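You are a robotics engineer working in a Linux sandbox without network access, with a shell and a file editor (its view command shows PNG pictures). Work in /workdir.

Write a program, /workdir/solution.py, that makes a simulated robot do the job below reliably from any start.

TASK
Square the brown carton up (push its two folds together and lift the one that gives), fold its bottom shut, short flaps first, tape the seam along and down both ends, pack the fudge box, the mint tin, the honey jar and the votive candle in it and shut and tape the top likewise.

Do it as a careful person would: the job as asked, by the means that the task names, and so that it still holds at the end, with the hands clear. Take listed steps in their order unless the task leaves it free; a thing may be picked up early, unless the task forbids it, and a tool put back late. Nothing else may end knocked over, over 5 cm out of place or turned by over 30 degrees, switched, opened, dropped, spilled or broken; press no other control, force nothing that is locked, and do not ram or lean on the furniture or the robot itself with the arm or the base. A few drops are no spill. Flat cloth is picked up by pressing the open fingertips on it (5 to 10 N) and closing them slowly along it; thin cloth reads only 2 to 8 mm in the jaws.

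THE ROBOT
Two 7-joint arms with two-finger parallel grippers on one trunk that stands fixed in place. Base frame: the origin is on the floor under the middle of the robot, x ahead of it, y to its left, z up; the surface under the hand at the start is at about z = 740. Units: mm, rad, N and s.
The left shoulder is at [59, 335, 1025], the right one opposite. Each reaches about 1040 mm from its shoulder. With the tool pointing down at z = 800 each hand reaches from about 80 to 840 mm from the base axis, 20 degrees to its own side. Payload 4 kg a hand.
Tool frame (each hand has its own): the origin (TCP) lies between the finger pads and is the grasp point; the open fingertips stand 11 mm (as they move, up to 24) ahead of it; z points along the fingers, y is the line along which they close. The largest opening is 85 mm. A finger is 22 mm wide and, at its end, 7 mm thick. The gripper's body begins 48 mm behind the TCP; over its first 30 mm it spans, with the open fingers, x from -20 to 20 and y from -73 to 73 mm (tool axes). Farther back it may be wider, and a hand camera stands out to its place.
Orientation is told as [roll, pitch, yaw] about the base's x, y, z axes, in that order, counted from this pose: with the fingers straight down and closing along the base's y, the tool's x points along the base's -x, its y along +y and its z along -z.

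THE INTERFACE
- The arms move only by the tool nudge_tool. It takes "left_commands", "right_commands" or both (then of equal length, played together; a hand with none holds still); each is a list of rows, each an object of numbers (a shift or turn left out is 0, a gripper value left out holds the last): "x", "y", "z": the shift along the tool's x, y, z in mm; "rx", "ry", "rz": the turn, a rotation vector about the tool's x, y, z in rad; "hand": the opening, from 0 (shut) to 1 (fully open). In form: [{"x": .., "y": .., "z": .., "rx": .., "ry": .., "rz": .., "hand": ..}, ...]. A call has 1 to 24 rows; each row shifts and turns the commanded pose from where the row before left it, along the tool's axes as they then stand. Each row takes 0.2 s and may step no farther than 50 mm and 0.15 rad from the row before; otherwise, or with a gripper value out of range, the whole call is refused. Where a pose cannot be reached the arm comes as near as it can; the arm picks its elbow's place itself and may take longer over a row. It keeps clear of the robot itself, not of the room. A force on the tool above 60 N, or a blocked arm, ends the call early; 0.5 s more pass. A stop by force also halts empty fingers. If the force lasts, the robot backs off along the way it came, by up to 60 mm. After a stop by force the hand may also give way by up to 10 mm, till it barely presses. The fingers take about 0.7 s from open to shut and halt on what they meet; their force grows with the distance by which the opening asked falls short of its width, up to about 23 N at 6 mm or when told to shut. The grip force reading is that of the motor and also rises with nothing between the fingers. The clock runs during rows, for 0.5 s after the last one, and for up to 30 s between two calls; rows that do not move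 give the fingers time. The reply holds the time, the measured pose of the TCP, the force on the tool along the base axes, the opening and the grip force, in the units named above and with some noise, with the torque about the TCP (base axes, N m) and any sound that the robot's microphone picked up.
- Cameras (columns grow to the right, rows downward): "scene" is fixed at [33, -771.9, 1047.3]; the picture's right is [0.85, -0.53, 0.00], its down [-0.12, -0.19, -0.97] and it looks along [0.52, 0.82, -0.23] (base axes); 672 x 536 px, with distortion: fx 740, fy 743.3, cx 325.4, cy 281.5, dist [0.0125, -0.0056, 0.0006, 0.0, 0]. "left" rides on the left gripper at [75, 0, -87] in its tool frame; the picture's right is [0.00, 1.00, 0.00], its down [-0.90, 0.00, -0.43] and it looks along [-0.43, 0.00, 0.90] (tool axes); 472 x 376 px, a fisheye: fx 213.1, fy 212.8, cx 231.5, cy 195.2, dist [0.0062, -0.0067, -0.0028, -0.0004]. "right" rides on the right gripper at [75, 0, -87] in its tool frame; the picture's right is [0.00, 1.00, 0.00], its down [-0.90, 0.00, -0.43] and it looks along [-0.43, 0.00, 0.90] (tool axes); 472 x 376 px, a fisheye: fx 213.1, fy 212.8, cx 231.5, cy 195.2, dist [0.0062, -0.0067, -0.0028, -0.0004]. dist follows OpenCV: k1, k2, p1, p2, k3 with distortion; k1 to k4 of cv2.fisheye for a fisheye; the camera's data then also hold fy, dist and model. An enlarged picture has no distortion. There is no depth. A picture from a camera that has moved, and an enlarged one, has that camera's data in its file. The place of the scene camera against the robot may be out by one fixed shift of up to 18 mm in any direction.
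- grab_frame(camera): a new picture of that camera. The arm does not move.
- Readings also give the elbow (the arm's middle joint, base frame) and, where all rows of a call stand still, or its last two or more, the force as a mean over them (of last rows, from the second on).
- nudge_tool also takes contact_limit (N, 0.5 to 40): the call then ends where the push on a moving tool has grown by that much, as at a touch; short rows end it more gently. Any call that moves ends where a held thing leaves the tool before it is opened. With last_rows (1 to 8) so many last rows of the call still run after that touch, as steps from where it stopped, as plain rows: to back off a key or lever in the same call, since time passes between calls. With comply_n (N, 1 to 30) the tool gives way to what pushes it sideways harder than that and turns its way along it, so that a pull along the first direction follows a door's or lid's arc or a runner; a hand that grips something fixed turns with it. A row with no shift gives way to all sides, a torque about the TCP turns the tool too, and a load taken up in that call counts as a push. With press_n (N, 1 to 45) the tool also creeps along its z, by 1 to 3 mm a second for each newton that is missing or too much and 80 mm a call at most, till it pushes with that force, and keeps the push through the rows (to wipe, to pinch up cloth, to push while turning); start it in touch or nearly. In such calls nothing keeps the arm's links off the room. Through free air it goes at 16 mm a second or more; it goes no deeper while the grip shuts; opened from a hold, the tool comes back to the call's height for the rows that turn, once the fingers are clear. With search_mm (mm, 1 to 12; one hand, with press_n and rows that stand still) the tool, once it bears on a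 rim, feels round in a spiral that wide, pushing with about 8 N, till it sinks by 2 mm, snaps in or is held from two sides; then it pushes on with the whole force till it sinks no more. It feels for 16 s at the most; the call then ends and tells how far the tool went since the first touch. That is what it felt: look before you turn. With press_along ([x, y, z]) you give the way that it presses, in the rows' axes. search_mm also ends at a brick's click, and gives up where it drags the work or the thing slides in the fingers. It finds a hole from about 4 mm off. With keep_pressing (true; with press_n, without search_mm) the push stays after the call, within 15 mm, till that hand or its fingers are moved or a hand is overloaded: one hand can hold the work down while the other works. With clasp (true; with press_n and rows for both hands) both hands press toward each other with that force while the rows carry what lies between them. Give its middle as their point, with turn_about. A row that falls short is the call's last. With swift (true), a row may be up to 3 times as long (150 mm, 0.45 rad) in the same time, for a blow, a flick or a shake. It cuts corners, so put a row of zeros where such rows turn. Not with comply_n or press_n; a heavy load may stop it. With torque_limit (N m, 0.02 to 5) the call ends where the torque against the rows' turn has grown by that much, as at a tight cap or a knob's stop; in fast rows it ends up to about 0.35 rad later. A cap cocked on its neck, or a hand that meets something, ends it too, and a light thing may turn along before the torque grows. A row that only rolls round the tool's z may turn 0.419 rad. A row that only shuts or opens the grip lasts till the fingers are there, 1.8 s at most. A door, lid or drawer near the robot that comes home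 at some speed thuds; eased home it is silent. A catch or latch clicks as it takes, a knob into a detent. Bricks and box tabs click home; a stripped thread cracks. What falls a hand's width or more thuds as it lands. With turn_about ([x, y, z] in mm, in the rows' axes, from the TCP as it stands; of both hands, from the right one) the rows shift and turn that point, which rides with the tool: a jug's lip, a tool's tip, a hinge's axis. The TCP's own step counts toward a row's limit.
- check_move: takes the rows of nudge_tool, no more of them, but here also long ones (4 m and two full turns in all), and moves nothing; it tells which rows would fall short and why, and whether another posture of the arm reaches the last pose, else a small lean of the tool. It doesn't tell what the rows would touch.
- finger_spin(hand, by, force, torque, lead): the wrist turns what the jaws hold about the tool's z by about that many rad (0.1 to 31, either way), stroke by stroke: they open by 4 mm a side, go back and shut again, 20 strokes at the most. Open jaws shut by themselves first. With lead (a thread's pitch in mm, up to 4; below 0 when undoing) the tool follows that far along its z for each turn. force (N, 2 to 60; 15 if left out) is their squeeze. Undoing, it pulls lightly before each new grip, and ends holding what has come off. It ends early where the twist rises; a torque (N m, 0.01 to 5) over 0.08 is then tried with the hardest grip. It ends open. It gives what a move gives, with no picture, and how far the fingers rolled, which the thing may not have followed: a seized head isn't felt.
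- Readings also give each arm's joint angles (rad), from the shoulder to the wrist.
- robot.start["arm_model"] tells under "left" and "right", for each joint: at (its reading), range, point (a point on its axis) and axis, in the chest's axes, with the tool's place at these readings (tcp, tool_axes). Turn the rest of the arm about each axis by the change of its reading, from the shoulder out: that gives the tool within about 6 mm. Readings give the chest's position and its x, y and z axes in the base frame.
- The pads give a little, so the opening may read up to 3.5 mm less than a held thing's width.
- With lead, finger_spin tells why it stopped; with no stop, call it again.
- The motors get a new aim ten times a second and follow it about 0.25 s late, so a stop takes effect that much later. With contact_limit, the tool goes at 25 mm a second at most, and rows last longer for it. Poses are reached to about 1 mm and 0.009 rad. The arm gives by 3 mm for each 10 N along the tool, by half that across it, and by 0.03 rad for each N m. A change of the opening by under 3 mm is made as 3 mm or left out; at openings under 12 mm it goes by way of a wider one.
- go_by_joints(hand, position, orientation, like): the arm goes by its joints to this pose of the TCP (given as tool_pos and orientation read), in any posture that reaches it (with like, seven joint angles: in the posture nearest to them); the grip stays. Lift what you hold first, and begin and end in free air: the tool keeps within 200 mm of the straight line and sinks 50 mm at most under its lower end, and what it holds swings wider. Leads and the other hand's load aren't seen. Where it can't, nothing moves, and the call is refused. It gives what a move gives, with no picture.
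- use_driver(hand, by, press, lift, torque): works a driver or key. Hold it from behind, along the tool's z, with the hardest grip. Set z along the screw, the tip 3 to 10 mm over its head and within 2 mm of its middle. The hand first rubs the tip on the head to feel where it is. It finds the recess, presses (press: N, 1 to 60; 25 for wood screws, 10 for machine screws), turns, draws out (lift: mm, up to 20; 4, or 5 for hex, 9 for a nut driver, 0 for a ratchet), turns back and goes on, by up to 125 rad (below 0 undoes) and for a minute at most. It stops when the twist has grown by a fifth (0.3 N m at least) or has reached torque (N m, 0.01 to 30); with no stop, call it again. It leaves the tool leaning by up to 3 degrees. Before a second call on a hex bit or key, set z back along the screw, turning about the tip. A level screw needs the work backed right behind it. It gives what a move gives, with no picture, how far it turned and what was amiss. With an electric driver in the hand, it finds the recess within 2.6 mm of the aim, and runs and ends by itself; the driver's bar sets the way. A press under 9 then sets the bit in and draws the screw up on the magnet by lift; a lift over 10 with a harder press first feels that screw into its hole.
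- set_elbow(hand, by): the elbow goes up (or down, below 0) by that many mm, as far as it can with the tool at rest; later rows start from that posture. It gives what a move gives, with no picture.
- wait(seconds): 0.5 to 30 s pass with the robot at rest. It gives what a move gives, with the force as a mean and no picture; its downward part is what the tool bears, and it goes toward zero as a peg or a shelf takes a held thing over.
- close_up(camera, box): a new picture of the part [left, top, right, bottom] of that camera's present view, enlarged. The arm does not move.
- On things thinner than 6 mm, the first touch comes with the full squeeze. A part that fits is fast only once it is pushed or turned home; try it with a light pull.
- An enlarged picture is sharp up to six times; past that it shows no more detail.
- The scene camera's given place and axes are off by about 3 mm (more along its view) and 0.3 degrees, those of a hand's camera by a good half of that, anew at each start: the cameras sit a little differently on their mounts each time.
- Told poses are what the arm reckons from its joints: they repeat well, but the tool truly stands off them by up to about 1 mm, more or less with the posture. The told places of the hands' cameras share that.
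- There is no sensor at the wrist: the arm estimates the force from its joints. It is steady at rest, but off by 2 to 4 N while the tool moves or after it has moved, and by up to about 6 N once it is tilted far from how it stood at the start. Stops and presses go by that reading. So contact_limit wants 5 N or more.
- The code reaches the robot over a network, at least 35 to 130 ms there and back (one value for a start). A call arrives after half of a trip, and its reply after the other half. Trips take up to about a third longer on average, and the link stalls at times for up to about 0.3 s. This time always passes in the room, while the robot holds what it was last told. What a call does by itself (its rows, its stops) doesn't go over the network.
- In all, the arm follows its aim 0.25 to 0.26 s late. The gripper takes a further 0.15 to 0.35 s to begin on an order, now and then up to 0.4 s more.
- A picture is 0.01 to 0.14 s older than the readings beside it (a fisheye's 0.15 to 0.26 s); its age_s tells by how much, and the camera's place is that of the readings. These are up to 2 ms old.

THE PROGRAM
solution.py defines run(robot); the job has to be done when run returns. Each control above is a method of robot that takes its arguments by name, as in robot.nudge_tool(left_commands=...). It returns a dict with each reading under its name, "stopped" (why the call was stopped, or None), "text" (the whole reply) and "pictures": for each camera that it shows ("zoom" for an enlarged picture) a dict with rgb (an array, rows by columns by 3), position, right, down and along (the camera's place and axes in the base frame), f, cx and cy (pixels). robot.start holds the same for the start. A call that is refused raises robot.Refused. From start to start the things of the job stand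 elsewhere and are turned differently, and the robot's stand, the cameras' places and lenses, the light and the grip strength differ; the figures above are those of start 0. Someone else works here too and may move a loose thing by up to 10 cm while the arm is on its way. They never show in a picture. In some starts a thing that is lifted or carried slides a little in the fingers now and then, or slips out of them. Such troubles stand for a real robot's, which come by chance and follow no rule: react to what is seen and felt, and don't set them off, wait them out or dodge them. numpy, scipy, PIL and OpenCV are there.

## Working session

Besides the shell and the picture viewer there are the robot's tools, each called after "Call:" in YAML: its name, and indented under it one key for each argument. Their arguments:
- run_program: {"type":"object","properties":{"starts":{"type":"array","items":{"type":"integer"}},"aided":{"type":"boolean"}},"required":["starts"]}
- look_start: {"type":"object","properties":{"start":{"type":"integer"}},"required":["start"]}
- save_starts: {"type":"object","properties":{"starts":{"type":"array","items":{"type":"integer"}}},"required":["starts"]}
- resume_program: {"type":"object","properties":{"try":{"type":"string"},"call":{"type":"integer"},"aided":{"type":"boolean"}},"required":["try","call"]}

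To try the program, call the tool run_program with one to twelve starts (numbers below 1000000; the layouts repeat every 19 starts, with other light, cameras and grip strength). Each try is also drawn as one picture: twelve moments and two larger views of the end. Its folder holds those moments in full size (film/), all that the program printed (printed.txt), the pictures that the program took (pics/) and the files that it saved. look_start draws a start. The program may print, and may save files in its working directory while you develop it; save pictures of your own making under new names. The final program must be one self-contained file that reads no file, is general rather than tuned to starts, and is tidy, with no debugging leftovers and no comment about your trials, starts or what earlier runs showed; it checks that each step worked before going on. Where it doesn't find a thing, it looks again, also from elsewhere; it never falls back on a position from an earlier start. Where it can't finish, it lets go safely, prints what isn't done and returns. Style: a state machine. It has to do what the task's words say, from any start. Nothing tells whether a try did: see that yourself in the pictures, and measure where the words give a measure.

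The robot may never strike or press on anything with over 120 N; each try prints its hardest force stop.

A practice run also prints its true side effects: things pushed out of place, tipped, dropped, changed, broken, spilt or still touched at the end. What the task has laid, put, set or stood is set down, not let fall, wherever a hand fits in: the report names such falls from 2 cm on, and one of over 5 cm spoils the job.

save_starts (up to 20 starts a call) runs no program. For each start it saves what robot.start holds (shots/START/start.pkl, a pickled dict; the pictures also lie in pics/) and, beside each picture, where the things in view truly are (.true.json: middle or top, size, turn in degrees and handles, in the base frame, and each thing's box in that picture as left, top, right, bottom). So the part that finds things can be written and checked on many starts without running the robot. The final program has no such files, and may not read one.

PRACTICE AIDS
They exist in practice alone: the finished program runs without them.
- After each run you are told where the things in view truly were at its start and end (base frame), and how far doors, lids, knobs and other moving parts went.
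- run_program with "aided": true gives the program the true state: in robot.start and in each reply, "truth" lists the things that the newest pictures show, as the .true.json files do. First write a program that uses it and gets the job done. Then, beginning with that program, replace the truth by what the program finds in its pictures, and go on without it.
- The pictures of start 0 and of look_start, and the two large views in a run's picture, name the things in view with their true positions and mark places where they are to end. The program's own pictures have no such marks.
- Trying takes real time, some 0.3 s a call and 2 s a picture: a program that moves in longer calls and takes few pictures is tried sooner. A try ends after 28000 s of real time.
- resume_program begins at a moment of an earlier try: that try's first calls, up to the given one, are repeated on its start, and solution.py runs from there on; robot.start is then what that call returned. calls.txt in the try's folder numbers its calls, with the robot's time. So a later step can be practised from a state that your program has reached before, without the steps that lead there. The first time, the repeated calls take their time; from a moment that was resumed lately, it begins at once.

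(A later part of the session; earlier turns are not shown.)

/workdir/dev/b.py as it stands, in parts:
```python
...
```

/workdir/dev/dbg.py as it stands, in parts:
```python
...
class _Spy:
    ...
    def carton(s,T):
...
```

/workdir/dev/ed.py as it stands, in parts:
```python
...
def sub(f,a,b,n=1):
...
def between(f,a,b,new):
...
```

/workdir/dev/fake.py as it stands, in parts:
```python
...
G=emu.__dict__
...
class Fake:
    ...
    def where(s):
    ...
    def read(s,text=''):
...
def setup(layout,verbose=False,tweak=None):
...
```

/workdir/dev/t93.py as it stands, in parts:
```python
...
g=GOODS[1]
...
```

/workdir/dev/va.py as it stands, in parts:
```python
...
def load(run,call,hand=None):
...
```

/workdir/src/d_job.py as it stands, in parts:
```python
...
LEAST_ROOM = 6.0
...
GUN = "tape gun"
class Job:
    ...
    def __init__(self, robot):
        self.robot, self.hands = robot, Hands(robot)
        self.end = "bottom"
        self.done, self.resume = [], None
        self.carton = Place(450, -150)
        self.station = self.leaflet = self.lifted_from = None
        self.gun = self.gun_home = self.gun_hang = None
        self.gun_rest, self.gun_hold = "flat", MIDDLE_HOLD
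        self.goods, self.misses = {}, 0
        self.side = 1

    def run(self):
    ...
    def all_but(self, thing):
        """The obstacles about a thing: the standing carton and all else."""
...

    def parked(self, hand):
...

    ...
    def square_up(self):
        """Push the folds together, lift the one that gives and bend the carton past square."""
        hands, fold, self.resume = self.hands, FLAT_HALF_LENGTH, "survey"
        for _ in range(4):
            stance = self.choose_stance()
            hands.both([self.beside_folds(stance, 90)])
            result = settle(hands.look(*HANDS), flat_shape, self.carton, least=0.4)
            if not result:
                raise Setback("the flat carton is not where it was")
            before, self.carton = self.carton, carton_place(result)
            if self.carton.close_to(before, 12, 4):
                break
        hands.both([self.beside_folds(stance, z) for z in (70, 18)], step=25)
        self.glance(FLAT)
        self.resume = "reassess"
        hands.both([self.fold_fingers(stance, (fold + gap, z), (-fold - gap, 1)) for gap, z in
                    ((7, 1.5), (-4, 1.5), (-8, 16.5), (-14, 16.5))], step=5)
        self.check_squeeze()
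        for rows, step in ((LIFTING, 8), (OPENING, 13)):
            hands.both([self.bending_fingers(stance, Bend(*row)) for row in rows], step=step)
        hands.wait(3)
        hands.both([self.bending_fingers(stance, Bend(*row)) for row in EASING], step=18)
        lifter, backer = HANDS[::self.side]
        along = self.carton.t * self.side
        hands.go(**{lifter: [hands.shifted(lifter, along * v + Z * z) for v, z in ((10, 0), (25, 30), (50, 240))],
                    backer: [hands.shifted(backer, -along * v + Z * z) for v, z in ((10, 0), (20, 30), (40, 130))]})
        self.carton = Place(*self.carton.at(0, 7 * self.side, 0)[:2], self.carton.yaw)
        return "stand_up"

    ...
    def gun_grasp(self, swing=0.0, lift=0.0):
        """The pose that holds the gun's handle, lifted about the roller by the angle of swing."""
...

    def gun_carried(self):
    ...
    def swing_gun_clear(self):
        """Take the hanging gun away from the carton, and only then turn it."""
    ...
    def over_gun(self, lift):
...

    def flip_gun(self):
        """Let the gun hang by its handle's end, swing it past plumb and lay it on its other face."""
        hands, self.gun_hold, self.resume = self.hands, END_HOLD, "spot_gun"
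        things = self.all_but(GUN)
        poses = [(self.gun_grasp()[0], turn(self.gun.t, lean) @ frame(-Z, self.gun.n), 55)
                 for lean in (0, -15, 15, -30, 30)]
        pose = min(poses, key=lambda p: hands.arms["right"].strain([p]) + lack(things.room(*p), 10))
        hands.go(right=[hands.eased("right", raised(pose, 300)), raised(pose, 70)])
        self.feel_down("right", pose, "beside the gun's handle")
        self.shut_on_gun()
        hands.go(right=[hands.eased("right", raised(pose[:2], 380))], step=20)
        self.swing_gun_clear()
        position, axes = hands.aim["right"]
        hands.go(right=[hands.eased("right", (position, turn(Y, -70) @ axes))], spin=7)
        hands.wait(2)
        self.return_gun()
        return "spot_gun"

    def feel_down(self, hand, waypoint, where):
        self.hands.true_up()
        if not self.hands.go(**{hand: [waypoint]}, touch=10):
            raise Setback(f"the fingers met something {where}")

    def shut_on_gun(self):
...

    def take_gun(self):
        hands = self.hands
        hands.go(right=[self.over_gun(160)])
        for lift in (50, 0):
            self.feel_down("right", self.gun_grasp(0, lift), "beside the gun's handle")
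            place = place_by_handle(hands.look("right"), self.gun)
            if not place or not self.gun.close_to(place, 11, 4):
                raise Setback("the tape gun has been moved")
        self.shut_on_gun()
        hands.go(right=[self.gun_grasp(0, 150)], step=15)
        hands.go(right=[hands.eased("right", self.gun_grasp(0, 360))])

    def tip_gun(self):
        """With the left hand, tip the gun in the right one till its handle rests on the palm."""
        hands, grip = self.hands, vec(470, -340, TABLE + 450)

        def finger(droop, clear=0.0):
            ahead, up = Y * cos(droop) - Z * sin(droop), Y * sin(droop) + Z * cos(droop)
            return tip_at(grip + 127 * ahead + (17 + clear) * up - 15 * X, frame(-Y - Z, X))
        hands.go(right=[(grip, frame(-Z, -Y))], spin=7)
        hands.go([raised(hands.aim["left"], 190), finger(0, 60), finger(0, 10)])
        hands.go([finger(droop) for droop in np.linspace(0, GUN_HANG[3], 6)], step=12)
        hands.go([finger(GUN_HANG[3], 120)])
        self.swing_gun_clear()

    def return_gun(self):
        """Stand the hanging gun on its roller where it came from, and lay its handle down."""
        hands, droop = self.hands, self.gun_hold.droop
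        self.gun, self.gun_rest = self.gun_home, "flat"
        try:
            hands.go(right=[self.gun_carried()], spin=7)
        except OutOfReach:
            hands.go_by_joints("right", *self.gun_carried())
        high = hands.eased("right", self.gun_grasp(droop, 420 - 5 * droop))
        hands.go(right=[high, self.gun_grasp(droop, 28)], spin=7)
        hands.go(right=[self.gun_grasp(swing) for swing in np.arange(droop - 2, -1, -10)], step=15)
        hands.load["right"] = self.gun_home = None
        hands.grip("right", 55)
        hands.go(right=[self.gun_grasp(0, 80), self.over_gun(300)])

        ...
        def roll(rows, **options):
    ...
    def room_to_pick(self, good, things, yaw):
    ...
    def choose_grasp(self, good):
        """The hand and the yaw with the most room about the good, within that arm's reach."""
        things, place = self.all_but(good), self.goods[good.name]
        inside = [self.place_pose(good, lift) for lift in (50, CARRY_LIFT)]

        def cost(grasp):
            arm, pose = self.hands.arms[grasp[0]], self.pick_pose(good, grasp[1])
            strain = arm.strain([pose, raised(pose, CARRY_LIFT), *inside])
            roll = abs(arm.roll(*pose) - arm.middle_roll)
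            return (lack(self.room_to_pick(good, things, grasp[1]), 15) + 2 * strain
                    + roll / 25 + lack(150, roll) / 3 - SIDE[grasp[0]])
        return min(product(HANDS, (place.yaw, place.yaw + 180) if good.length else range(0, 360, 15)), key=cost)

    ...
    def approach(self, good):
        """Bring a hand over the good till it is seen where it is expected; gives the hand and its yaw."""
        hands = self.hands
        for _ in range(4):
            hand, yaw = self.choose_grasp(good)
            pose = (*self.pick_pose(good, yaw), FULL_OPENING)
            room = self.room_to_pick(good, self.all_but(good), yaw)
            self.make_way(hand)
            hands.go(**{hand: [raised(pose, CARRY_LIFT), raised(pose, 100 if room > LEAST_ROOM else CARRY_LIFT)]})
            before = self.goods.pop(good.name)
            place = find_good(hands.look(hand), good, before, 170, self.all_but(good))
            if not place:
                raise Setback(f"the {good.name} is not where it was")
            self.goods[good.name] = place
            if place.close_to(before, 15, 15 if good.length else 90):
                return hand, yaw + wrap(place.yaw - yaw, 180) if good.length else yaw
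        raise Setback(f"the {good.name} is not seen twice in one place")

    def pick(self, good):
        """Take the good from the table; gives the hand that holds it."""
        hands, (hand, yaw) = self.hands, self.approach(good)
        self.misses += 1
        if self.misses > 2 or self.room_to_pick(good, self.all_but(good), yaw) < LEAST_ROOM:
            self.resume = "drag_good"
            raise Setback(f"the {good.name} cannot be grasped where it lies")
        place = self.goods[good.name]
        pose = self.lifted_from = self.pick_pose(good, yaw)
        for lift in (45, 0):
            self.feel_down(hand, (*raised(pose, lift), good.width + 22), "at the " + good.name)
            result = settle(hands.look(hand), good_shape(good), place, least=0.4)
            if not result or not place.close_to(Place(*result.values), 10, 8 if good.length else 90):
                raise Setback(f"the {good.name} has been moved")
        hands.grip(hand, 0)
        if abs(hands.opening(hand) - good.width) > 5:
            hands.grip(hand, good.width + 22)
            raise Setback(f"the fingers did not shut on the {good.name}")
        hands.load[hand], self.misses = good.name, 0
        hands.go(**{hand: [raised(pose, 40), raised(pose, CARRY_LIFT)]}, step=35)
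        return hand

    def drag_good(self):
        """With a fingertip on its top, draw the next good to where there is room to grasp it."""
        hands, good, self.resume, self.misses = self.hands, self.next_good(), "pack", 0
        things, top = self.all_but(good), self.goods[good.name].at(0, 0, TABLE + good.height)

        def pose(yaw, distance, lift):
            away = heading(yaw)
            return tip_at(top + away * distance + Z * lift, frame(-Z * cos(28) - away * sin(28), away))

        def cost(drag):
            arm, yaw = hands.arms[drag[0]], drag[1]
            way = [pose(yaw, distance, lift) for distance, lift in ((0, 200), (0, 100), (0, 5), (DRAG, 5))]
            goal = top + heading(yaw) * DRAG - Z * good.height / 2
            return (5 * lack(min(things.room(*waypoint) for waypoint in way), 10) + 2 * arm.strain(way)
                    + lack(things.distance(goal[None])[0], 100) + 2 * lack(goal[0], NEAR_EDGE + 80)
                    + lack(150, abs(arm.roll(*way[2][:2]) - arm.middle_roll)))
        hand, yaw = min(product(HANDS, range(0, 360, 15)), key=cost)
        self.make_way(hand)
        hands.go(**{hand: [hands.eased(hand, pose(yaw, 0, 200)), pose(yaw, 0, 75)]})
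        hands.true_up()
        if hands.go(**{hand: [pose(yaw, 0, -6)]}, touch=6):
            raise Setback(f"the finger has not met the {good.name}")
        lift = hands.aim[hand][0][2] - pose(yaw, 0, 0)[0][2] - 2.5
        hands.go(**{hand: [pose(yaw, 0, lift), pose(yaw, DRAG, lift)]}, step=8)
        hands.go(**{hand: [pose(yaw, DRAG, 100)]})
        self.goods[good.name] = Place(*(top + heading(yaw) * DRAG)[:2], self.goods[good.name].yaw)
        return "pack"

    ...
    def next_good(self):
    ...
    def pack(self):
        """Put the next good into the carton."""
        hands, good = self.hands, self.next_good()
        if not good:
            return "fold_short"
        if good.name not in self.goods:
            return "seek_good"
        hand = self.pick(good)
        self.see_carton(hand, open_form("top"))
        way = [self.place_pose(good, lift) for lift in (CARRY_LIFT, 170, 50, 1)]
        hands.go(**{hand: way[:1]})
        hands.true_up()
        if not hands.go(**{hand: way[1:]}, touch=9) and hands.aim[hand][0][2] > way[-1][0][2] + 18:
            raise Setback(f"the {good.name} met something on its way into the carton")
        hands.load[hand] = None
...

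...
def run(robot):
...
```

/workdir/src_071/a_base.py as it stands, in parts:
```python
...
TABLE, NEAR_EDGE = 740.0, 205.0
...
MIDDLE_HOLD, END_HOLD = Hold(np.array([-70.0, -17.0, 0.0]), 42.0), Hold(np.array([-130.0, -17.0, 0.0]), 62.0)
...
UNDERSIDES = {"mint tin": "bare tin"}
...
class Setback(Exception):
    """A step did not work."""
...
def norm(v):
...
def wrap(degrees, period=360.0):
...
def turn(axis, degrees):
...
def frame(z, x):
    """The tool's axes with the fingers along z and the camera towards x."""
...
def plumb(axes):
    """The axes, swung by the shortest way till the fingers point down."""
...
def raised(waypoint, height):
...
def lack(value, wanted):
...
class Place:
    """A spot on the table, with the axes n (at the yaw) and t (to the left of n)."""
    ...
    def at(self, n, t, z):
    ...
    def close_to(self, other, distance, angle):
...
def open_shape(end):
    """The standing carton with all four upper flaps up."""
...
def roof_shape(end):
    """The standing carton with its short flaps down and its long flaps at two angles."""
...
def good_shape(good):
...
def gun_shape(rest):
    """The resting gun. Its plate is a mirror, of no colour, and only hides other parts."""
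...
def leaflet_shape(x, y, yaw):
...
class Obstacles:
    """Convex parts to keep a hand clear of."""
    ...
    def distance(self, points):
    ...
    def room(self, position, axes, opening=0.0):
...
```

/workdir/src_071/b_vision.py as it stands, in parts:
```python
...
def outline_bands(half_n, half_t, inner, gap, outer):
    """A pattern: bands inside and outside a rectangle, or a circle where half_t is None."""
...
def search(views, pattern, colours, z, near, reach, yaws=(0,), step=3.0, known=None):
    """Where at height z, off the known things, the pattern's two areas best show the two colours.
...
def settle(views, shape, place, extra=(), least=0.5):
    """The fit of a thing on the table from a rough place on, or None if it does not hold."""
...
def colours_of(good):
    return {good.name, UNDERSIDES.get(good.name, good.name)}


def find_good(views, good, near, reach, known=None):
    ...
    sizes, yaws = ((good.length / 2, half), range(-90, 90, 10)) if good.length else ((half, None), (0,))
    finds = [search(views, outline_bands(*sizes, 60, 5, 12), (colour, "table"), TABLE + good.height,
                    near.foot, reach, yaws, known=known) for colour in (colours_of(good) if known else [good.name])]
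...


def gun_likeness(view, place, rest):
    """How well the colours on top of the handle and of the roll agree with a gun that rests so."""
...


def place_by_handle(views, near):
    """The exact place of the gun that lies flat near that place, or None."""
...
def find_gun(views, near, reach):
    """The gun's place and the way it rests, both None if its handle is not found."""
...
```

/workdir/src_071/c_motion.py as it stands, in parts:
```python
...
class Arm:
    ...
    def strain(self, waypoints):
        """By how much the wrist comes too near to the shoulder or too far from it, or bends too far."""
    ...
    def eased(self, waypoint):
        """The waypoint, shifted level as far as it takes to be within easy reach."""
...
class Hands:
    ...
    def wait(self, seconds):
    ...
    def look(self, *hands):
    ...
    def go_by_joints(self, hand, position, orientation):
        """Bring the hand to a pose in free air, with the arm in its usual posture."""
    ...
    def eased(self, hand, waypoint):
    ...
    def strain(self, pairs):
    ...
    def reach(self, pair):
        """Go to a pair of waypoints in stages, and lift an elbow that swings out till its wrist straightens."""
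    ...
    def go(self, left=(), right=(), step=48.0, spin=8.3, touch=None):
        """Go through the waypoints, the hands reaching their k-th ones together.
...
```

```bash
cd /workdir; for r in 060 061 062 063 064 065 066 067 071 072; do ls -d runs/${r}_* | wc -l; done | tr '\n' ' '; echo; cat runs/06[3-7]_*/printed.txt runs/07[12]_*/printed.txt | grep -v "^ " | sed 's/(bottom)//; s/(top)//; s/[0-9.]\+/N/g' | cut -c1-110 | sort | uniq -c | sort -rn | head -50; cat dev/sl.py | head -30
```

```text
1 1 1 1 12 1 1 12 12 12 
     39 The carton is packed and tapedN
     18 tape : the tape gun slipped out of the right hand
     16 pack : the mint tin is not where it was
     13 spot_gun : the tape gun does not lie where it did
      9 survey : the table is not in view
      9 seek_gun : the tape gun is not found
      7 fold_short : left hand out of reach, approached as far as the arm can: row N (row N: joint N at its end (N is 
      5 pack : the fingers met something at the fudge box
      5 fold_long : stopped in row N (right hand): the force on the tool passed its limit at N N (the readings are fro
      4 stand_up : the carton is not where the hands expect it
      4 Not done: fold the top shut, tape the top
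      3 pack : the mint tin has been moved
      2 pack : the votive candle met something on its way into the carton
      2 pack : the mint tin slipped out of the left hand
      2 pack : the honey jar has been moved
      2 pack : the fudge box slipped out of the left hand
      2 pack : the fudge box has been moved
      2 Not done: tape the top
      2 Not done: pack the mint tin, pack the honey jar, pack the votive candle, fold the top shut, tape the top
      1 topple_gun : right hand out of reach, approached as far as the arm can: row N (row N: joint N at its end (N is
      1 tape : right hand out of reach, approached as far as the arm can: row N (row N: the arm would meet the other a
      1 pack : the votive candle has been moved
      1 pack : the mint tin slipped out of the right hand
      1 pack : the fudge box is not where it was
      1 pack : the fudge box cannot be grasped where it lies
      1 letting go: right hand out of reach, approached as far as the arm can: row N (row N: the arm would meet the ot
      1 letting go: right hand out of reach, approached as far as the arm can: row N (row N: joint N at its end (N is 
      1 fold_long : the carton is not where the hands expect it
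      1 fold_long : stopped in row N (right hand): the arm was blocked; the commanded pose is now the measured one
      1 flip_gun : the tape gun slipped out of the right hand
      1 flip_gun : right hand out of reach, approached as far as the arm can: row N (row N: joint N at its end (N is a
      1 check_tape : the tape does not lie on the seam
      1 Not done: turn the carton over, pack the fudge box, pack the mint tin, pack the honey jar, pack the votive can
      1 Not done: tape the bottom, turn the carton over, pack the fudge box, pack the mint tin, pack the honey jar, pa
      1 Not done: square the carton up, fold the bottom shut, tape the bottom, turn the carton over, pack the fudge bo
      1 Not done: pack the fudge box, pack the mint tin, pack the honey jar, pack the votive candle, fold the top shut
import sys,re,glob
for f in sorted(glob.glob('/workdir/runs/0[3-9]*_start*/log.txt')):
    L=open(f).read().split('\n'); last=''
    for i,l in enumerate(L):
        if l.startswith(' #') and ' pic ' not in l: last=l
        m=re.match(r"SETBACK Setback\('the (.*) slipped",l)
        if m and (len(sys.argv)>1)==(m[1]=='tape gun'):
            nxt=[x.strip() for x in L[i:i+120] if re.match(r'\s+(LAID|MOVED) .*'+m[1].split()[-1],x)]
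            print(f.split('/')[3],m[1],' '.join(last.split()[:3]),'|',nxt[0][:110] if nxt else '')
```

```bash
cd /workdir/dev; python3 sl.py gun | tail -45; python3 - <<'EOF'
import re
s=open('/workdir/solution.py').read().split('\n')
EOF
cat dbg.py | head -90
```

```text
048_start0 tape gun #75 t145 take_gun:1105 | LAID green tape gun None [ 528. -525.  769.] yaw 35.0 tilt 0
049_start10 tape gun #277 t535 lay_tape:1188 | LAID green tape gun None [ 526. -646.  769.] yaw 77.0 tilt 0
052_start12 tape gun #354 t693 lay_tape:1306 | LAID green tape gun None [ 564. -570.  769.] yaw 110.0 tilt 0
053_start25 tape gun #67 t136 take_gun:1242 | LAID green tape gun None [ 443. -611.  786.] yaw 11.0 tilt 90
053_start35 tape gun #80 t151 take_gun:1243 | LAID green tape gun None [ 268. -482.  767.] yaw 34.0 tilt 174
055_start35 tape gun #155 t303 return_gun:1354 | LAID green tape gun None [ 604. -597.  769.] yaw 110.0 tilt 0
059_start40 tape gun #95 t188 lay_tape:1449 | LAID green tape gun None [ 536. -581.  767.] yaw -166.0 tilt 176
059_start43 tape gun #110 t225 return_gun:1373 | LAID green tape gun None [ 575. -621.  769.] yaw 141.0 tilt 0
059_start44 tape gun #69 t136 take_gun:1350 | LAID green tape gun None [ 346. -619.  769.] yaw 4.0 tilt 0
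059_start46 tape gun #79 t148 take_gun:1349 | LAID green tape gun None [ 386. -491.  769.] yaw 11.0 tilt 0
059_start46 tape gun #102 t187 tip_gun:1363 | LAID green tape gun None [ 668. -648.  793.] yaw -173.0 tilt 90
059_start46 tape gun #164 t289 take_gun:1350 | LAID green tape gun None [ 550. -344.  767.] yaw 170.0 tilt 176
064_start51 tape gun #102 t218 lay_tape:1495 | 
064_start51 tape gun #364 t716 measure_gun:1453 | 
064_start55 tape gun #93 t176 lay_tape:1498 | 
064_start58 tape gun #114 t231 return_gun:1433 | 
067_start71 tape gun #308 t571 take_gun:1467 | 
071_start76 tape gun #345 t652 return_gun:1492 | 
071_start79 tape gun #87 t162 take_gun:1471 | 
071_start80 tape gun #93 t182 tip_gun:1481 | 
071_start80 tape gun #128 t246 lay_tape:1557 | 
071_start84 tape gun #314 t596 swing_gun_clear:1375 | 
071_start84 tape gun #347 t645 take_gun:1472 | 

# ======== development harness (not part of the solution)
import pickle, base64, traceback
np.set_printoptions(precision=1, suppress=True, linewidth=200)
_F=[]
def log(*a):
    if not _F: _F.append(open('log.txt','w'))
    print(*a,file=_F[0],flush=True)
class _Spy:
    def __init__(s,r): s.r=r; s.start=r.start; s.Refused=r.Refused; s.n=CALL; s.last=r.start; s.job=None; s.P={}; s.K=set()
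    def __getattr__(s,name):
        def f(**kw):
            s.n+=1; r=getattr(s.r,name)(**kw); s.last=r
            if name=='check_move': pass
            elif name!='grab_frame': s.line(name,r,kw)
            else: s.seen(r,kw['camera'])
            return r
        return f
    def things(s,r):
        t=r.get('truth') or []; t=t['things'] if isinstance(t,dict) else t
        return {x['name'].replace('brown carton ','').replace(' flap',''):x for x in t}
    def carton(s,T):
        c=T.get('brown carton')
        if not c: return ''
        out=''
        if 'left wall' in T and 'right wall' in T:
            m=(np.array(T['left wall']['centre'])+T['right wall']['centre'])/2; out='C(%.0f %.0f %.0f)'%tuple(m)
        out+=' y%d t%d '%(c['yaw']+90,c['tilt'])
        e=s.job.end[0]
        return out+' '.join('%s=%d'%(''.join(w[0] for w in n.split()),x['now']) for n,x in sorted(T.items()) if 'now' in x and (n=='right wall' or n.split()[1][0]==e and abs(x['now'])>=1))
    def line(s,name,r,kw):
        fr=[f for f in traceback.extract_stack() if f.name in vars(Job) and f.name not in('run','step')]
        H=s.job.hands; out=''
        for n,x in s.things(r).items():
            if n in('fudge box','mint tin','honey jar','votive candle','green tape gun','leaflet'):
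                c=np.array(x['centre'],float); o=s.P.get(n); held=[h for h in HANDS if H.load[h] and H.load[h] in n]
                if held:
                    p,R=np.array(r[held[0]+'_tool_pos']),Rotation.from_euler('xyz',r[held[0]+'_orientation']).as_matrix()@np.diag([-1.,1,-1]); c=R.T@(c-p); key=n+' held'; o=s.P.get(key); s.P.pop(n,None)
                    if o is None or norm(c-o)>3: log('    HELD',n,c,'tilt',x.get('tilt')); s.P[key]=c
                else:
                    s.P.pop(n+' held',None)
                    if o is None and c[2]<800 and n in s.K or o is not None and norm(c-o)>3: log('    MOVED' if o is not None else '    LAID',n,o,c,'yaw',x.get('yaw'),'tilt',x.get('tilt'))
                    if o is None or norm(c-o)>3: s.P[n]=c
                    s.K.add(n)
        for h in HANDS:
            if h+'_commands' in kw or kw.get('hand')==h:
                out+=' %s F[%.0f %.0f %.0f] e[%.0f %.0f %.0f] g%.0f q[%s] E[%.0f %.0f %.0f]'%(h[0].upper(),*(np.array(r[h+'_ft_force'])-H.zero[h]),*(np.array(r[h+'_tool_pos'])-H.aim[h][0]),r[h+'_width'],' '.join('%.1f'%v for v in r[h+'_joint angles']),*r[h+'_elbow'])
        txt=[l for l in r['text'].split('\n') if not l.startswith(('time_s','left_','right_','chest','left joints','right joints','stops so far'))]
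        if out or txt: log(' #%d t%.0f %s:%d'%(s.n,r['time_s'],fr[-1].name if fr else '',fr[-1].lineno if fr else 0),out,s.carton(s.things(r)) if TRUTH else '',*['\n    TXT '+t[:300] for t in txt])
    def seen(s,r,cam): s.T=s.things(r); log(' #%d pic %s'%(s.n,cam),s.carton(s.T))
_fit=fit
def fit(views,shape,values,*a,**k):
    r=_fit(views,shape,values,*a,**k); nm=shape.__qualname__.split('.')[0]
    log('   fit',nm,r.values,'s%.2f'%r.support,'d',r.doubt)
    if DRAW:
        for v in views:
            im=(v.picture['rgb']*(0.6+0.4*v.layers['seen'][...,None])).astype(np.uint8); im=cv2.resize(im,None,fx=1.5,fy=1.5); ps=shape(*r.values)
            for (pts,_),(i,j,sh,n) in zip(ps,silhouette(v,ps)):
                for u,w in v.project(pts[i]*(1-sh)+pts[j]*sh): cv2.circle(im,(int((u+.5)*1.5),int((w+.5)*1.5)),0,(255,0,255),1)
            _N[0]+=1; cv2.imwrite('fit_%03d_%s.jpg'%(_N[0],nm),im[...,::-1])
    return r
_N=[0]
_look=Hands.look
def _lk(self,*hs):
    V=_look(self,*hs)
    for h,v in zip(hs,V): pickle.dump((dict(v.picture),self.table[h],*self.pose(h),self.opening(h),{x:self.pose(x) for x in HANDS},getattr(self.robot,'T',None)),open('v_%03d_%s.pkl'%(self.robot.n,h),'wb'))
    return V
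Hands.look=_lk
def run(robot):
    spy=_Spy(robot); job=spy.job=Job(spy)
    first=[None]
    if BLOB:
        d=pickle.loads(base64.b64decode(BLOB)); first[0]=d.pop('_state'); h=d.pop('_hands')
        dec=lambda v:Place(*v[1]) if isinstance(v,tuple) and v and isinstance(v[0],str) and v[0]=='P' else {k:dec(x) for k,x in v.items()} if isinstance(v,dict) else v
        job.__dict__.update(dec(d)); job.gun_hold=Hold(*job.gun_hold); first[0]='spot_gun' if first[0]=='tape' else first[0]; job.hands.table=h['table']; job.hands.load=h['load']
    def wrap_state(state):
        step=getattr(job,state)
        def st():
            if first[0]:
                nxt,first[0]=first[0],None; return nxt
            enc=lambda v:('P',v.values) if isinstance(v,Place) else tuple(v) if isinstance(v,Hold) else {k:enc(x) for k,x in v.items()} if isinstance(v,dict) else v
            d=enc({k:v for k,v in job.__dict__.items() if k not in('robot','hands') and not callable(v)}); d['_state']=state; d['_hands']=dict(table=job.hands.table,load=job.hands.load)
            pickle.dump(d,open('ck_%03d_%s.pkl'%(spy.n,state),'wb'))
            log('STATE',state,job.end,'call',spy.n,'carton',np.array(job.carton.values),'station',job.station and np.array(job.station.values))
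            if STOP==state+':'+job.end: return None
            try: return step()
            except Exception as e: log('SETBACK',repr(e)); raise
        setattr(job,state,st)
    for name in 'survey reassess square_up stand_up fold_short fold_long tape seek_gun spot_gun topple_gun flip_gun stand_back check_tape turn_over check_open pack seek_good drag_good finish'.split(): wrap_state(name)
    job.run()
```

```bash
cd /workdir/dev; python3 sl.py | tail -25; grep -l "left the tool" ../runs/0[4-7]*/log.txt | wc -l; ls -d ../runs/0[4-7]*_start* | wc -l
```

```text
059_start49 mint tin #189 t401 pick:1568 | LAID mint tin None [551.  78. 752.] yaw -104.0 tilt 0
064_start50 fudge box #161 t325 pick:1637 | 
064_start56 mint tin #236 t437 see_carton:1010 | 
064_start65 fudge box #161 t309 see_carton:1010 | 
064_start66 mint tin #200 t355 see_carton:1010 | 
071_start79 mint tin #229 t419 pick:1719 | 
35
117
```

```bash
cd /workdir/dev; cat > e_73.py <<'EOF'
from ed import *
sub(B,'''    return {good.name, UNDERSIDES.get(good.name, good.name)}
''','''    return [good.name, UNDERSIDES[good.name]] if good.name in UNDERSIDES else [good.name]
''')
between(B,'''    finds = [search(views, outline_bands(*sizes''','''def gun_likeness''','''    for colour in colours_of(good) if known else [good.name]:
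        score, place, view = search(views, outline_bands(*sizes, 60, 5, 12), (colour, "table"),
                                    TABLE + good.height, near.foot, reach, yaws, known=known)
        result = score > 0.25 and settle([view], good_shape(good), place, least=0.4)
        if result:
            return Place(*result.values)
    return None


''')
# goods: another yaw after a miss
sub(D,'self.goods, self.misses = {}, 0','self.goods, self.missed = {}, []')
sub(D,'''        """The hand and the yaw with the most room about the good, within that arm's reach."""''',
'''        """The hand and the yaw with the most room about the good, within reach and unlike those that missed."""''')
sub(D,'''            return (lack(self.room_to_pick(good, things, grasp[1]), 15) + 2 * strain
                    + roll''','''            misses = sum(abs(wrap(grasp[1] - yaw)) < 50 for yaw in self.missed)
            return (lack(self.room_to_pick(good, things, grasp[1]), 15) + 2 * strain + 5 * misses
                    + roll''')
sub(D,'''            if not place:
                raise Setback(f"the {good.name} is not where it was")
''','''            if not place:
                self.missed.append(yaw)
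                raise Setback(f"the {good.name} is not where it was")
''')
sub(D,'''        self.misses += 1
        if self.misses > 2 or self.room_to_pick(good, self.all_but(good), yaw) < LEAST_ROOM:
            self.resume = "drag_good"
            raise Setback(f"the {good.name} cannot be grasped where it lies")
''','''        if self.room_to_pick(good, self.all_but(good), yaw) < LEAST_ROOM:
            self.resume = "drag_good"
            raise Setback(f"the {good.name} cannot be grasped where it lies")
        self.missed.append(yaw)
''')
sub(D,'hands.load[hand], self.misses = good.name, 0','hands.load[hand], self.missed = good.name, []')
sub(D,'self.resume, self.misses = self.hands, self.next_good(), "pack", 0','self.resume, self.missed = self.hands, self.next_good(), "pack", []')
sub(D,'''            return "seek_good"
        hand = self.pick(good)''','''            return "seek_good"
        if len(self.missed) > 2:
            return "drag_good"
        hand = self.pick(good)''')
# gun: one leaning grasp for both holds, and the flip as a part of laying it down
between(D,'''    def flip_gun(self):''','''    def feel_down''','''    def handle_grasp(self, facing):
        """The waypoint at the resting gun's handle, leaning if it must; facing is 1 for the camera over the roll."""
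        things, arm = self.all_but(GUN), self.hands.arms["right"]
        poses = [(self.gun_grasp()[0], turn(self.gun.t, lean) @ frame(-Z, facing * self.gun.n), 55)
                 for lean in (0, -15, 15, -30, 30)]
        return min(poses, key=lambda pose: arm.strain([pose]) + lack(things.room(*pose), 10))

    def high_over(self, pose, lift):
        return self.hands.eased("right", (pose[0] + Z * lift, plumb(pose[1])))

    def flip_gun(self):
        """Let the gun that lies upside down hang by its handle's end, and lay it on its other face."""
        hands, self.gun_hold, self.resume = self.hands, END_HOLD, "spot_gun"
        pose = self.handle_grasp(1)
        hands.go(right=[self.high_over(pose, 300), raised(pose, 70)])
        self.feel_down("right", pose, "beside the gun's handle")
        self.shut_on_gun()
        hands.go(right=[self.high_over(pose, 380)], step=20)
        self.swing_gun_clear()
        self.return_gun()
        return "spot_gun"

''')
between(D,'''    def take_gun(self):''','''    def tip_gun''','''    def take_gun(self):
        hands, pose = self.hands, self.handle_grasp(-1)
        for lift in (50, 0):
            self.feel_down("right", raised(pose, lift), "beside the gun's handle")
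            place = place_by_handle(hands.look("right"), self.gun)
            if not place or not self.gun.close_to(place, 11, 4):
                raise Setback("the tape gun has been moved")
        self.shut_on_gun()
        hands.go(right=[self.high_over(pose, 150)], step=15)
        hands.go(right=[self.high_over(pose, 360)])

''')
between(D,'''    def return_gun(self):''','''        high = hands.eased("right", self.gun_grasp(droop''','''    def carry_gun(self):
        try:
            self.hands.go(right=[self.gun_carried()], spin=7)
        except OutOfReach:
            self.hands.go_by_joints("right", *self.gun_carried())

    def return_gun(self):
        """Stand the hanging gun on its roller where it came from, and lay its handle down.

        One that was taken upside down is first swung past plumb.
        """
        hands, droop = self.hands, self.gun_hold.droop
        self.carry_gun()
        if self.gun_rest == "flipped":
            position, axes = self.gun_carried()
            hands.go(right=[hands.eased("right", (position, turn(Y, -70) @ axes))], spin=7)
            hands.wait(2)
            self.carry_gun()
        self.gun, self.gun_rest = self.gun_home, "flat"
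''')
EOF
cat ed.py; python3 e_73.py; grep -n "misses\|missed" ../src/d_job.py; sed -n '/def take_gun/,/def roller_at/p' ../src/d_job.py
```

```text
import re
A,B,C,D=('/workdir/src/%s.py'%n for n in('a_base','b_vision','c_motion','d_job'))
def sub(f,a,b,n=1):
    s=open(f).read(); assert s.count(a)>=1,(f,a[:60]); assert n==0 or s.count(a)==n,(s.count(a),a[:60]); open(f,'w').write(s.replace(a,b))
def between(f,a,b,new):
    s=open(f).read(); i=s.index(a); j=s.index(b,i); open(f,'w').write(s[:i]+new+s[j:])
27:        self.goods, self.missed = {}, []
776:        """The hand and the yaw with the most room about the good, within reach and unlike those that missed."""
784:            misses = sum(abs(wrap(grasp[1] - yaw)) < 50 for yaw in self.missed)
785:            return (lack(self.room_to_pick(good, things, grasp[1]), 15) + 2 * strain + 5 * misses
807:                self.missed.append(yaw)
820:        self.missed.append(yaw)
832:        hands.load[hand], self.missed = good.name, []
838:        hands, good, self.resume, self.missed = self.hands, self.next_good(), "pack", []
897:        if len(self.missed) > 2:
    def take_gun(self):
        hands, pose = self.hands, self.handle_grasp(-1)
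        for lift in (50, 0):
            self.feel_down("right", raised(pose, lift), "beside the gun's handle")
            place = place_by_handle(hands.look("right"), self.gun)
            if not place or not self.gun.close_to(place, 11, 4):
                raise Setback("the tape gun has been moved")
        self.shut_on_gun()
        hands.go(right=[self.high_over(pose, 150)], step=15)
        hands.go(right=[self.high_over(pose, 360)])

    def tip_gun(self):
        """With the left hand, tip the gun in the right one till its handle rests on the palm."""
        hands, grip = self.hands, vec(470, -340, TABLE + 450)

        def finger(droop, clear=0.0):
            ahead, up = Y * cos(droop) - Z * sin(droop), Y * sin(droop) + Z * cos(droop)
            return tip_at(grip + 127 * ahead + (17 + clear) * up - 15 * X, frame(-Y - Z, X))
        hands.go(right=[(grip, frame(-Z, -Y))], spin=7)
        hands.go([raised(hands.aim["left"], 190), finger(0, 60), finger(0, 10)])
        hands.go([finger(droop) for droop in np.linspace(0, GUN_HANG[3], 6)], step=12)
        hands.go([finger(GUN_HANG[3], 120)])
        self.swing_gun_clear()

    def carry_gun(self):
        try:
            self.hands.go(right=[self.gun_carried()], spin=7)
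        except OutOfReach:
            self.hands.go_by_joints("right", *self.gun_carried())

    def return_gun(self):
        """Stand the hanging gun on its roller where it came from, and lay its handle down.

        One that was taken upside down is first swung past plumb.
        """
        hands, droop = self.hands, self.gun_hold.droop
        self.carry_gun()
        if self.gun_rest == "flipped":
            position, axes = self.gun_carried()
            hands.go(right=[hands.eased("right", (position, turn(Y, -70) @ axes))], spin=7)
            hands.wait(2)
            self.carry_gun()
        self.gun, self.gun_rest = self.gun_home, "flat"
        high = hands.eased("right", self.gun_grasp(droop, 420 - 5 * droop))
        hands.go(right=[high, self.gun_grasp(droop, 28)], spin=7)
        hands.go(right=[self.gun_grasp(swing) for swing in np.arange(droop - 2, -1, -10)], step=15)
        hands.load["right"] = self.gun_home = None
        hands.grip("right", 55)
        hands.go(right=[self.gun_grasp(0, 80), self.over_gun(300)])

    def roller_at(self, along, height, pitch):
```

```bash
cd /workdir/dev; cat > e_74.py <<'EOF'
from ed import *
sub(D,'''        hands, pose = self.hands, self.handle_grasp(-1)
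''','''        hands, pose = self.hands, self.handle_grasp(-1)
        hands.go(right=[hands.eased("right", raised(pose, 160))])
''')
sub(D,'''        for _ in range(4):
            hands.go([self.parked("left")], [self.over_gun(300), self.over_gun(160)])
            place, rest = find_gun(hands.look("right"), self.gun, 220)
            if rest != "flat":
                break
            before, self.gun = self.gun, place
            if place.close_to(before, 20, 8):
                return "tape"
''','''        for lift in (160, 230, 160, 195):
            hands.go([self.parked("left")], [self.over_gun(300), self.over_gun(lift)])
            place, rest = find_gun(hands.look("right"), self.gun, 220)
            if rest == "flat":
                before, self.gun = self.gun, place
                if place.close_to(before, 20, 8):
                    return "tape"
            elif rest:
                break
''')
EOF
python3 e_74.py; python3 b.py; python3 t93.py | grep -v "^Fit\|^bare\|^mint tin 0"; cat fake.py | head -120
```

```text
fudge box (352.94001507508256, 120.97890752457751, 33.97551440832129)
mint tin (418.5438391595456, 0.3106789986495319, -0.6688742345720802)
honey jar (382.7429122975194, 242.84367215324784, -0.16920979255167712)
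votive candle (523.5212669268674, 45.00690051124731, -1.5251378276469185)
<va.Place object at 0x7f4f050138d0>
<va.Place object at 0x7f4eeb924450>
# kinematic replay of the whole job: fake.py [-v] [layouts...]
import emu,sys,glob,pickle,traceback
from emu import *
G=emu.__dict__
class Refused(Exception): pass
def null(h,q):
    P,A,tcp,T=K[h].fk(q); J=np.vstack([np.cross(A,(tcp-P)/1000).T,A.T]); return np.linalg.svd(J)[2][-1]
class Fake:
    Refused=Refused
    def __init__(s,verbose):
        s.q={h:K[h].at.copy() for h in HANDS}; s.aim={h:K[h].fk(s.q[h])[2:] for h in HANDS}; s.w=dict.fromkeys(HANDS,85.); s.v=verbose; s.notes=[]; s.worst={}
        s.start=dict(S); s.start.update(s.read()); s.job=None
    def where(s):
        fr=[f for f in traceback.extract_stack() if f.name in vars(Job) and f.name!='run']
        return '%s:%s:%d'%(s.job.end[0],fr[-1].name,fr[-1].lineno)
    def read(s,text=''):
        r=dict(text=text+'heard: rip snap',stopped=None)
        for h in HANDS:
            P,A,p,R=K[h].fk(s.q[h])
            r.update({h+'_tool_pos':p,h+'_orientation':Rotation.from_matrix(R@TOOL_AT_REST).as_euler('xyz'),h+'_width':s.w[h],h+'_ft_force':np.zeros(3),h+'_joint angles':s.q[h].copy(),h+'_elbow':P[3]})
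        return r
    def say(s,hs,tag=''):
        if s.v: print(s.where(),tag,*[h[0].upper()+' '+show(h,s.q[h]) for h in hs])
    def wait(s,seconds): return s.read()
    def watch(s):
        PL,_,tl,_=K['left'].fk(s.q['left']); PR,_,tr,_=K['right'].fk(s.q['right']); u=np.linspace(0,1,8)[:,None]
        pts=lambda P,t:np.vstack([a+(b-a)*u for a,b in((P[1],P[3]),(P[3],P[5]),(P[5],P[5]+(t-P[5])*.6))])
        d=np.linalg.norm(pts(PL,tl)[:,None]-pts(PR,tr)[None],axis=2).min(); m={'arms':d}
        for h in HANDS:
            q=s.q[h]; m[h[0]+'lim']=100*np.min(np.delete(K[h].lim[:,1]-np.abs(q),3)); m[h[0]+'j6']=100*abs(q[5])
        for k,v in m.items():
            if v<s.worst.get(k,(1e9,))[0]: s.worst[k]=(round(v),s.where())
    def nudge_tool(s,contact_limit=None,**kw):
        hs=[h for h in HANDS if h+'_commands' in kw]; text=''
        for k in range(len(kw[hs[0]+'_commands'])):
            for h in hs:
                r=kw[h+'_commands'][k]; p,R=s.aim[h]
                for f in(.5,1):
                    p1,R1=p+R@vec(r['x'],r['y'],r['z'])*f,R@Rotation.from_rotvec(vec(r['rx'],r['ry'],r['rz'])*f).as_matrix()
                    s.q[h]=K[h].ik(s.q[h],p1,R1,n=8)
                s.aim[h]=p1,R1
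                if 'hand' in r:
                    g=s.job.next_good(); w=s.where()
                    s.w[h]=r['hand']*85 or (22 if 'shut_on_gun' in w else g.width if ':pick' in w else 0)
                _,_,p,R=K[h].fk(s.q[h]); e,a=norm(p-p1),Rotation.from_matrix(R.T@R1).magnitude()
                if e>4 or a>0.03:
                    s.aim[h]=p,R; text='%s hand out of reach: row %d (short by %.1f mm and %.3f rad)\n'%(h,k+1,e,a); s.notes.append('short '+h[0]+' '+s.where()+' '+show(h,s.q[h]))
            s.watch()
            if text: break
        s.say(hs); return s.read(text)
    def set_elbow(s,hand,by):
        q=s.q[hand]; z0=z=K[hand].fk(q)[0][3][2]; sg=np.sign(by)
        for _ in range(80):
            n=null(hand,q)*0.05; c=[K[hand].ik(q+d,*s.aim[hand]) for d in(n,-n)]; zs=[K[hand].fk(x)[0][3][2] for x in c]; i=int(np.argmax(sg*np.array(zs)))
            if sg*(zs[i]-z)<0.3 or np.any(np.abs(c[i])>=K[hand].lim[:,1]-1e-3): break
            q,z=c[i],zs[i]
            if abs(z-z0)>=abs(by): break
        s.q[hand]=q; s.say([hand],'ELBOW'); return s.read()
    def go_by_joints(s,hand,position,orientation,like):
        p,R=np.array(position),Rotation.from_euler('xyz',orientation).as_matrix()@TOOL_AT_REST; like=np.array(like,float); best=None
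        for j7 in(-2,0,2):
            q=K[hand].ik(np.r_[like[:6],j7],p,R,n=60)
            for _ in range(40):
                n=null(hand,q); q=K[hand].ik(q+n*np.clip(n@(like-q),-.2,.2),p,R)
            if norm(K[hand].fk(q)[2]-p)<1 and(best is None or norm(q-like)<norm(best-like)): best=q
        p0=s.aim[hand][0]; T=np.array([K[hand].fk(s.q[hand]+(best-s.q[hand])*u)[2]-(p0+(p-p0)*u) for u in np.linspace(0,1,15)])
        ok=np.linalg.norm(T,axis=1).max()<200 and T[:,2].min()>-50
        s.notes.append(('joints ' if ok else 'REFUSED ')+hand[0]+' '+s.job.end[0]+' '+str(s.job.resume)+(' '+str(s.q[hand]) if s.v or not ok else ''))
        if not ok: raise Refused('no way')
        s.q[hand]=best; s.aim[hand]=p,R; s.say([hand],'JOINTS'); return s.read()
def cks():
    out={}
    for f in sorted(glob.glob('/workdir/runs/059_*/ck_004_square_up.pkl')+glob.glob('/workdir/runs/064_*/ck_004_square_up.pkl')): out[int(f.split('start')[1].split('/')[0])%19]=f
    return out
def setup(layout,verbose=False,tweak=None):
    rb=Fake(verbose); job=rb.job=Job(rb); d=pickle.load(open(cks()[layout],'rb')); d.pop('_state'); d.pop('_hands')
    dec=lambda v:Place(*v[1]) if isinstance(v,tuple) and v and isinstance(v[0],str) and v[0]=='P' else {k:dec(x) for k,x in v.items()} if isinstance(v,dict) else v
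    job.__dict__.update(dec(d)); job.gun_hold=Hold(*job.gun_hold)
    if tweak: tweak(job)
    F=lambda v:Fit(np.array(v,float),1.,0)
    G.update(find_carton=lambda v,form,near,r:F([*near.values,*form.extra]),settle=lambda v,sh,p,extra=(),least=0:F([*p.values,*extra]),find_gun=lambda v,near,r:(near,'flat'),
             place_by_handle=lambda v,near:near,fit=lambda *a:F(GUN_HANG),find_good=lambda v,g,near,*a:near,taped_share=lambda *a:1,lies_inside=lambda *a:True,short_flaps_down=lambda *a:True)
    Hands.look=lambda s,*hs:[None]*len(hs); Job.check_squeeze=lambda s:None
    def survey(): next(job.overviews()); return 'square_up'
    job.survey=survey
    return rb,job
def trial(a):
    layout,seed,verbose=a; rng=np.random.default_rng(seed)
    def tweak(job):
        if seed:
            job.station=Place(np.clip(job.station.x+rng.uniform(-30,30),370,470),np.clip(job.station.y+rng.uniform(-40,40),-310,-150))
            job.gun=Place(job.gun.x+rng.uniform(-60,60),job.gun.y+rng.uniform(-60,20),job.gun.yaw+rng.uniform(-30,30))
            job.goods={k:Place(p.x+rng.uniform(-50,50),max(p.y+rng.uniform(-50,50),job.station.y+200),rng.uniform(-90,90)) for k,p in job.goods.items()}
    rb,job=setup(layout,verbose,tweak)
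    import io,contextlib; o=io.StringIO()
    with contextlib.redirect_stdout(sys.stdout if verbose else o): job.run()
    txt=[l[:70] for l in o.getvalue().split('\n') if l and 'is packed' not in l]
    return '%d/%d st(%d %d) %s %s %s'%(layout,seed,job.station.x,job.station.y,' '.join('%s=%d@%s'%(k,*v) for k,v in rb.worst.items() if v[0]<{'a':150,'l':10,'r':10}[k[0]]+(35 if 'j6' in k else 0)),rb.notes[:6],txt[:3])
if __name__=='__main__':
    from multiprocessing import Pool
    v='-v' in sys.argv; A=[a for a in sys.argv[1:] if a!='-v'] or [str(k) for k in range(19)]
    jobs=[(int(a.split('/')[0]),int((a+'/0').split('/')[1]),v) for a in A]
    for r in (map if v else Pool(2).imap)(trial,jobs): print(r,flush=True)
```

```bash
cd /workdir/dev; cat > fk2.py <<'EOF'
# kinematic replay of gun recovery from random landings: fk2.py [-v] seed...
from fake import *
def trial2(a):
    seed,verbose=a; rng=np.random.default_rng(seed); rb,job=setup(seed%19,verbose)
    job.carton=job.station; job.end='top' if seed%2 else 'bottom'; job.gun_home=job.gun; job.done=['tape the '+job.end]
    C=Obstacles(open_shape(job.end)(*job.carton.values)+leaflet_shape(*job.leaflet.values))
    while 1:
        p=Place(rng.uniform(240,700),job.carton.y-rng.uniform(130,560),rng.uniform(-180,180)); rest=rng.choice(['flat','flat','flipped','on its roll','on its roller'])
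        P=np.vstack([x for x,_ in gun_shape(rest)(*p.values)])
        if C.distance(P).min()>8 and p.at(40,0,0)[0]>230 and p.y>-760: break
    T=dict(p=p,rest=str(rest)); G['find_gun']=lambda v,near,r:(T['p'],T['rest']) if norm(near.foot-T['p'].foot)<r else (None,None)
    rg,tg,nt=job.return_gun,job.topple_gun,rb.nudge_tool; room=[99,'']
    body=Obstacles(roof_shape(job.end)(*job.carton.values,55,55)+leaflet_shape(*job.leaflet.values))
    w=rb.watch
    def watch():
        w(); r=body.room(*rb.aim['right'],rb.w['right'])
        if r<room[0]: room[:]=round(r),rb.where()
    rb.watch=watch
    def return_gun(): rg(); T.update(p=job.gun,rest='flat')
    def topple_gun(): s=tg(); T.update(p=job.gun,rest='flat'); return s
    job.return_gun,job.topple_gun=return_gun,topple_gun
    job.survey=lambda:'spot_gun'; ok=[]; job.check_tape=lambda:ok.append(1)
    job.hands.go([job.parked('left')],[job.gun_carried()])
    import io,contextlib; o=io.StringIO()
    with contextlib.redirect_stdout(sys.stdout if verbose else o): job.run()
    txt=[l[:40] for l in o.getvalue().split('\n') if l and 'Not done' not in l and 'does not lie' not in l]
    bad=not ok or txt or room[0]<0
    return bad and '%d %s C(%d %d) G(%d %d %d) %s room %s %s %s'%(seed,'ok' if ok else 'FAIL',job.carton.x,job.carton.y,*p.values,rest,room if room[0]<5 else '',[n[:110] for n in rb.notes if 'short' in n or 'REF' in n][:1],len(txt))
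if __name__=='__main__':
    from multiprocessing import Pool
    v='-v' in sys.argv; A=[int(a) for a in sys.argv[1:] if a!='-v']
    jobs=[(s,v) for s in (A if v else range(*A))]
    for r in (map if v else Pool(2).imap)(trial2,jobs):
        if r: print(r,flush=True)
EOF
time OMP_NUM_THREADS=1 timeout 560 python3 fk2.py 0 100 2>&1 | cut -c1-260
```

```text
3 ok C(440 -200) G(279 -431 108) on its roller room [-14, 't:topple_gun:1433'] [] 0
4 ok C(390 -160) G(673 -509 171) on its roller room [-38, 'b:topple_gun:1433'] [] 0
11 FAIL C(430 -240) G(299 -584 36) on its roll room  ['short r t:topple_gun:1433 q[-0.9  1.2 -0.2  0.7  0.   2.  -1.8] E[ 304. -638. 1175.]'] 8
23 FAIL C(390 -160) G(559 -565 -133) on its roll room  ['short r t:topple_gun:1434 q[-1.1  1.4 -2.1  2.  -1.5 -2.   3.1] E[ 217. -716. 1088.]'] 2
30 FAIL C(430 -240) G(348 -554 -146) on its roll room  ['short r b:topple_gun:1433 q[-0.9  1.2 -0.   0.7 -0.1  2.   1.4] E[ 303. -637. 1178.]'] 8
54 FAIL C(420 -230) G(342 -582 -151) on its roller room  ['short r b:topple_gun:1433 q[-1.   1.2 -0.1  0.7 -0.   2.   1.4] E[ 274. -663. 1167.]'] 8
56 ok C(440 -220) G(490 -451 38) on its roll room [-65, 'b:topple_gun:1433'] [] 0
59 ok C(420 -280) G(325 -478 -177) flat room [-3, 't:feel_down:1462'] [] 0
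61 FAIL C(390 -160) G(412 -621 61) on its roll room  ['short r t:topple_gun:1431 q[-1.6  1.1 -1.5  2.5 -1.1 -1.1 -0.1] E[  21. -699. 1223.]'] 10
65 FAIL C(440 -200) G(261 -552 -45) on its roller room  ['short r t:take_gun:1475 q[-3.1 -0.1 -2.4  2.2 -0.1  1.   3.1] E[  86. -311. 1445.]'] 9
67 ok C(440 -190) G(430 -374 5) on its roll room [-2, 't:feel_down:1462'] [] 0
75 FAIL C(440 -220) G(669 -673 153) on its roll room  ['short r t:topple_gun:1431 q[-0.9  1.6  2.3  0.  -3.1  1.9  0.3] E[ 310. -669. 1027.]'] 2
79 ok C(440 -200) G(663 -360 152) flat room [-4, 't:feel_down:1462'] [] 0
82 FAIL C(440 -200) G(698 -697 -101) on its roller room  ['short r b:topple_gun:1428 q[-0.5  1.3  1.5  0.  -1.5  1.9  1.9] E[ 401. -545. 1146.]'] 8
88 FAIL C(440 -260) G(334 -692 67) on its roller room  ['short r b:topple_gun:1431 q[-2.3  1.5 -1.6  2.5 -1.2 -0.9  0.8] E[-234. -629. 1069.]'] 10
real	0m35.269s
user	1m7.613s
sys	0m0.618s
```

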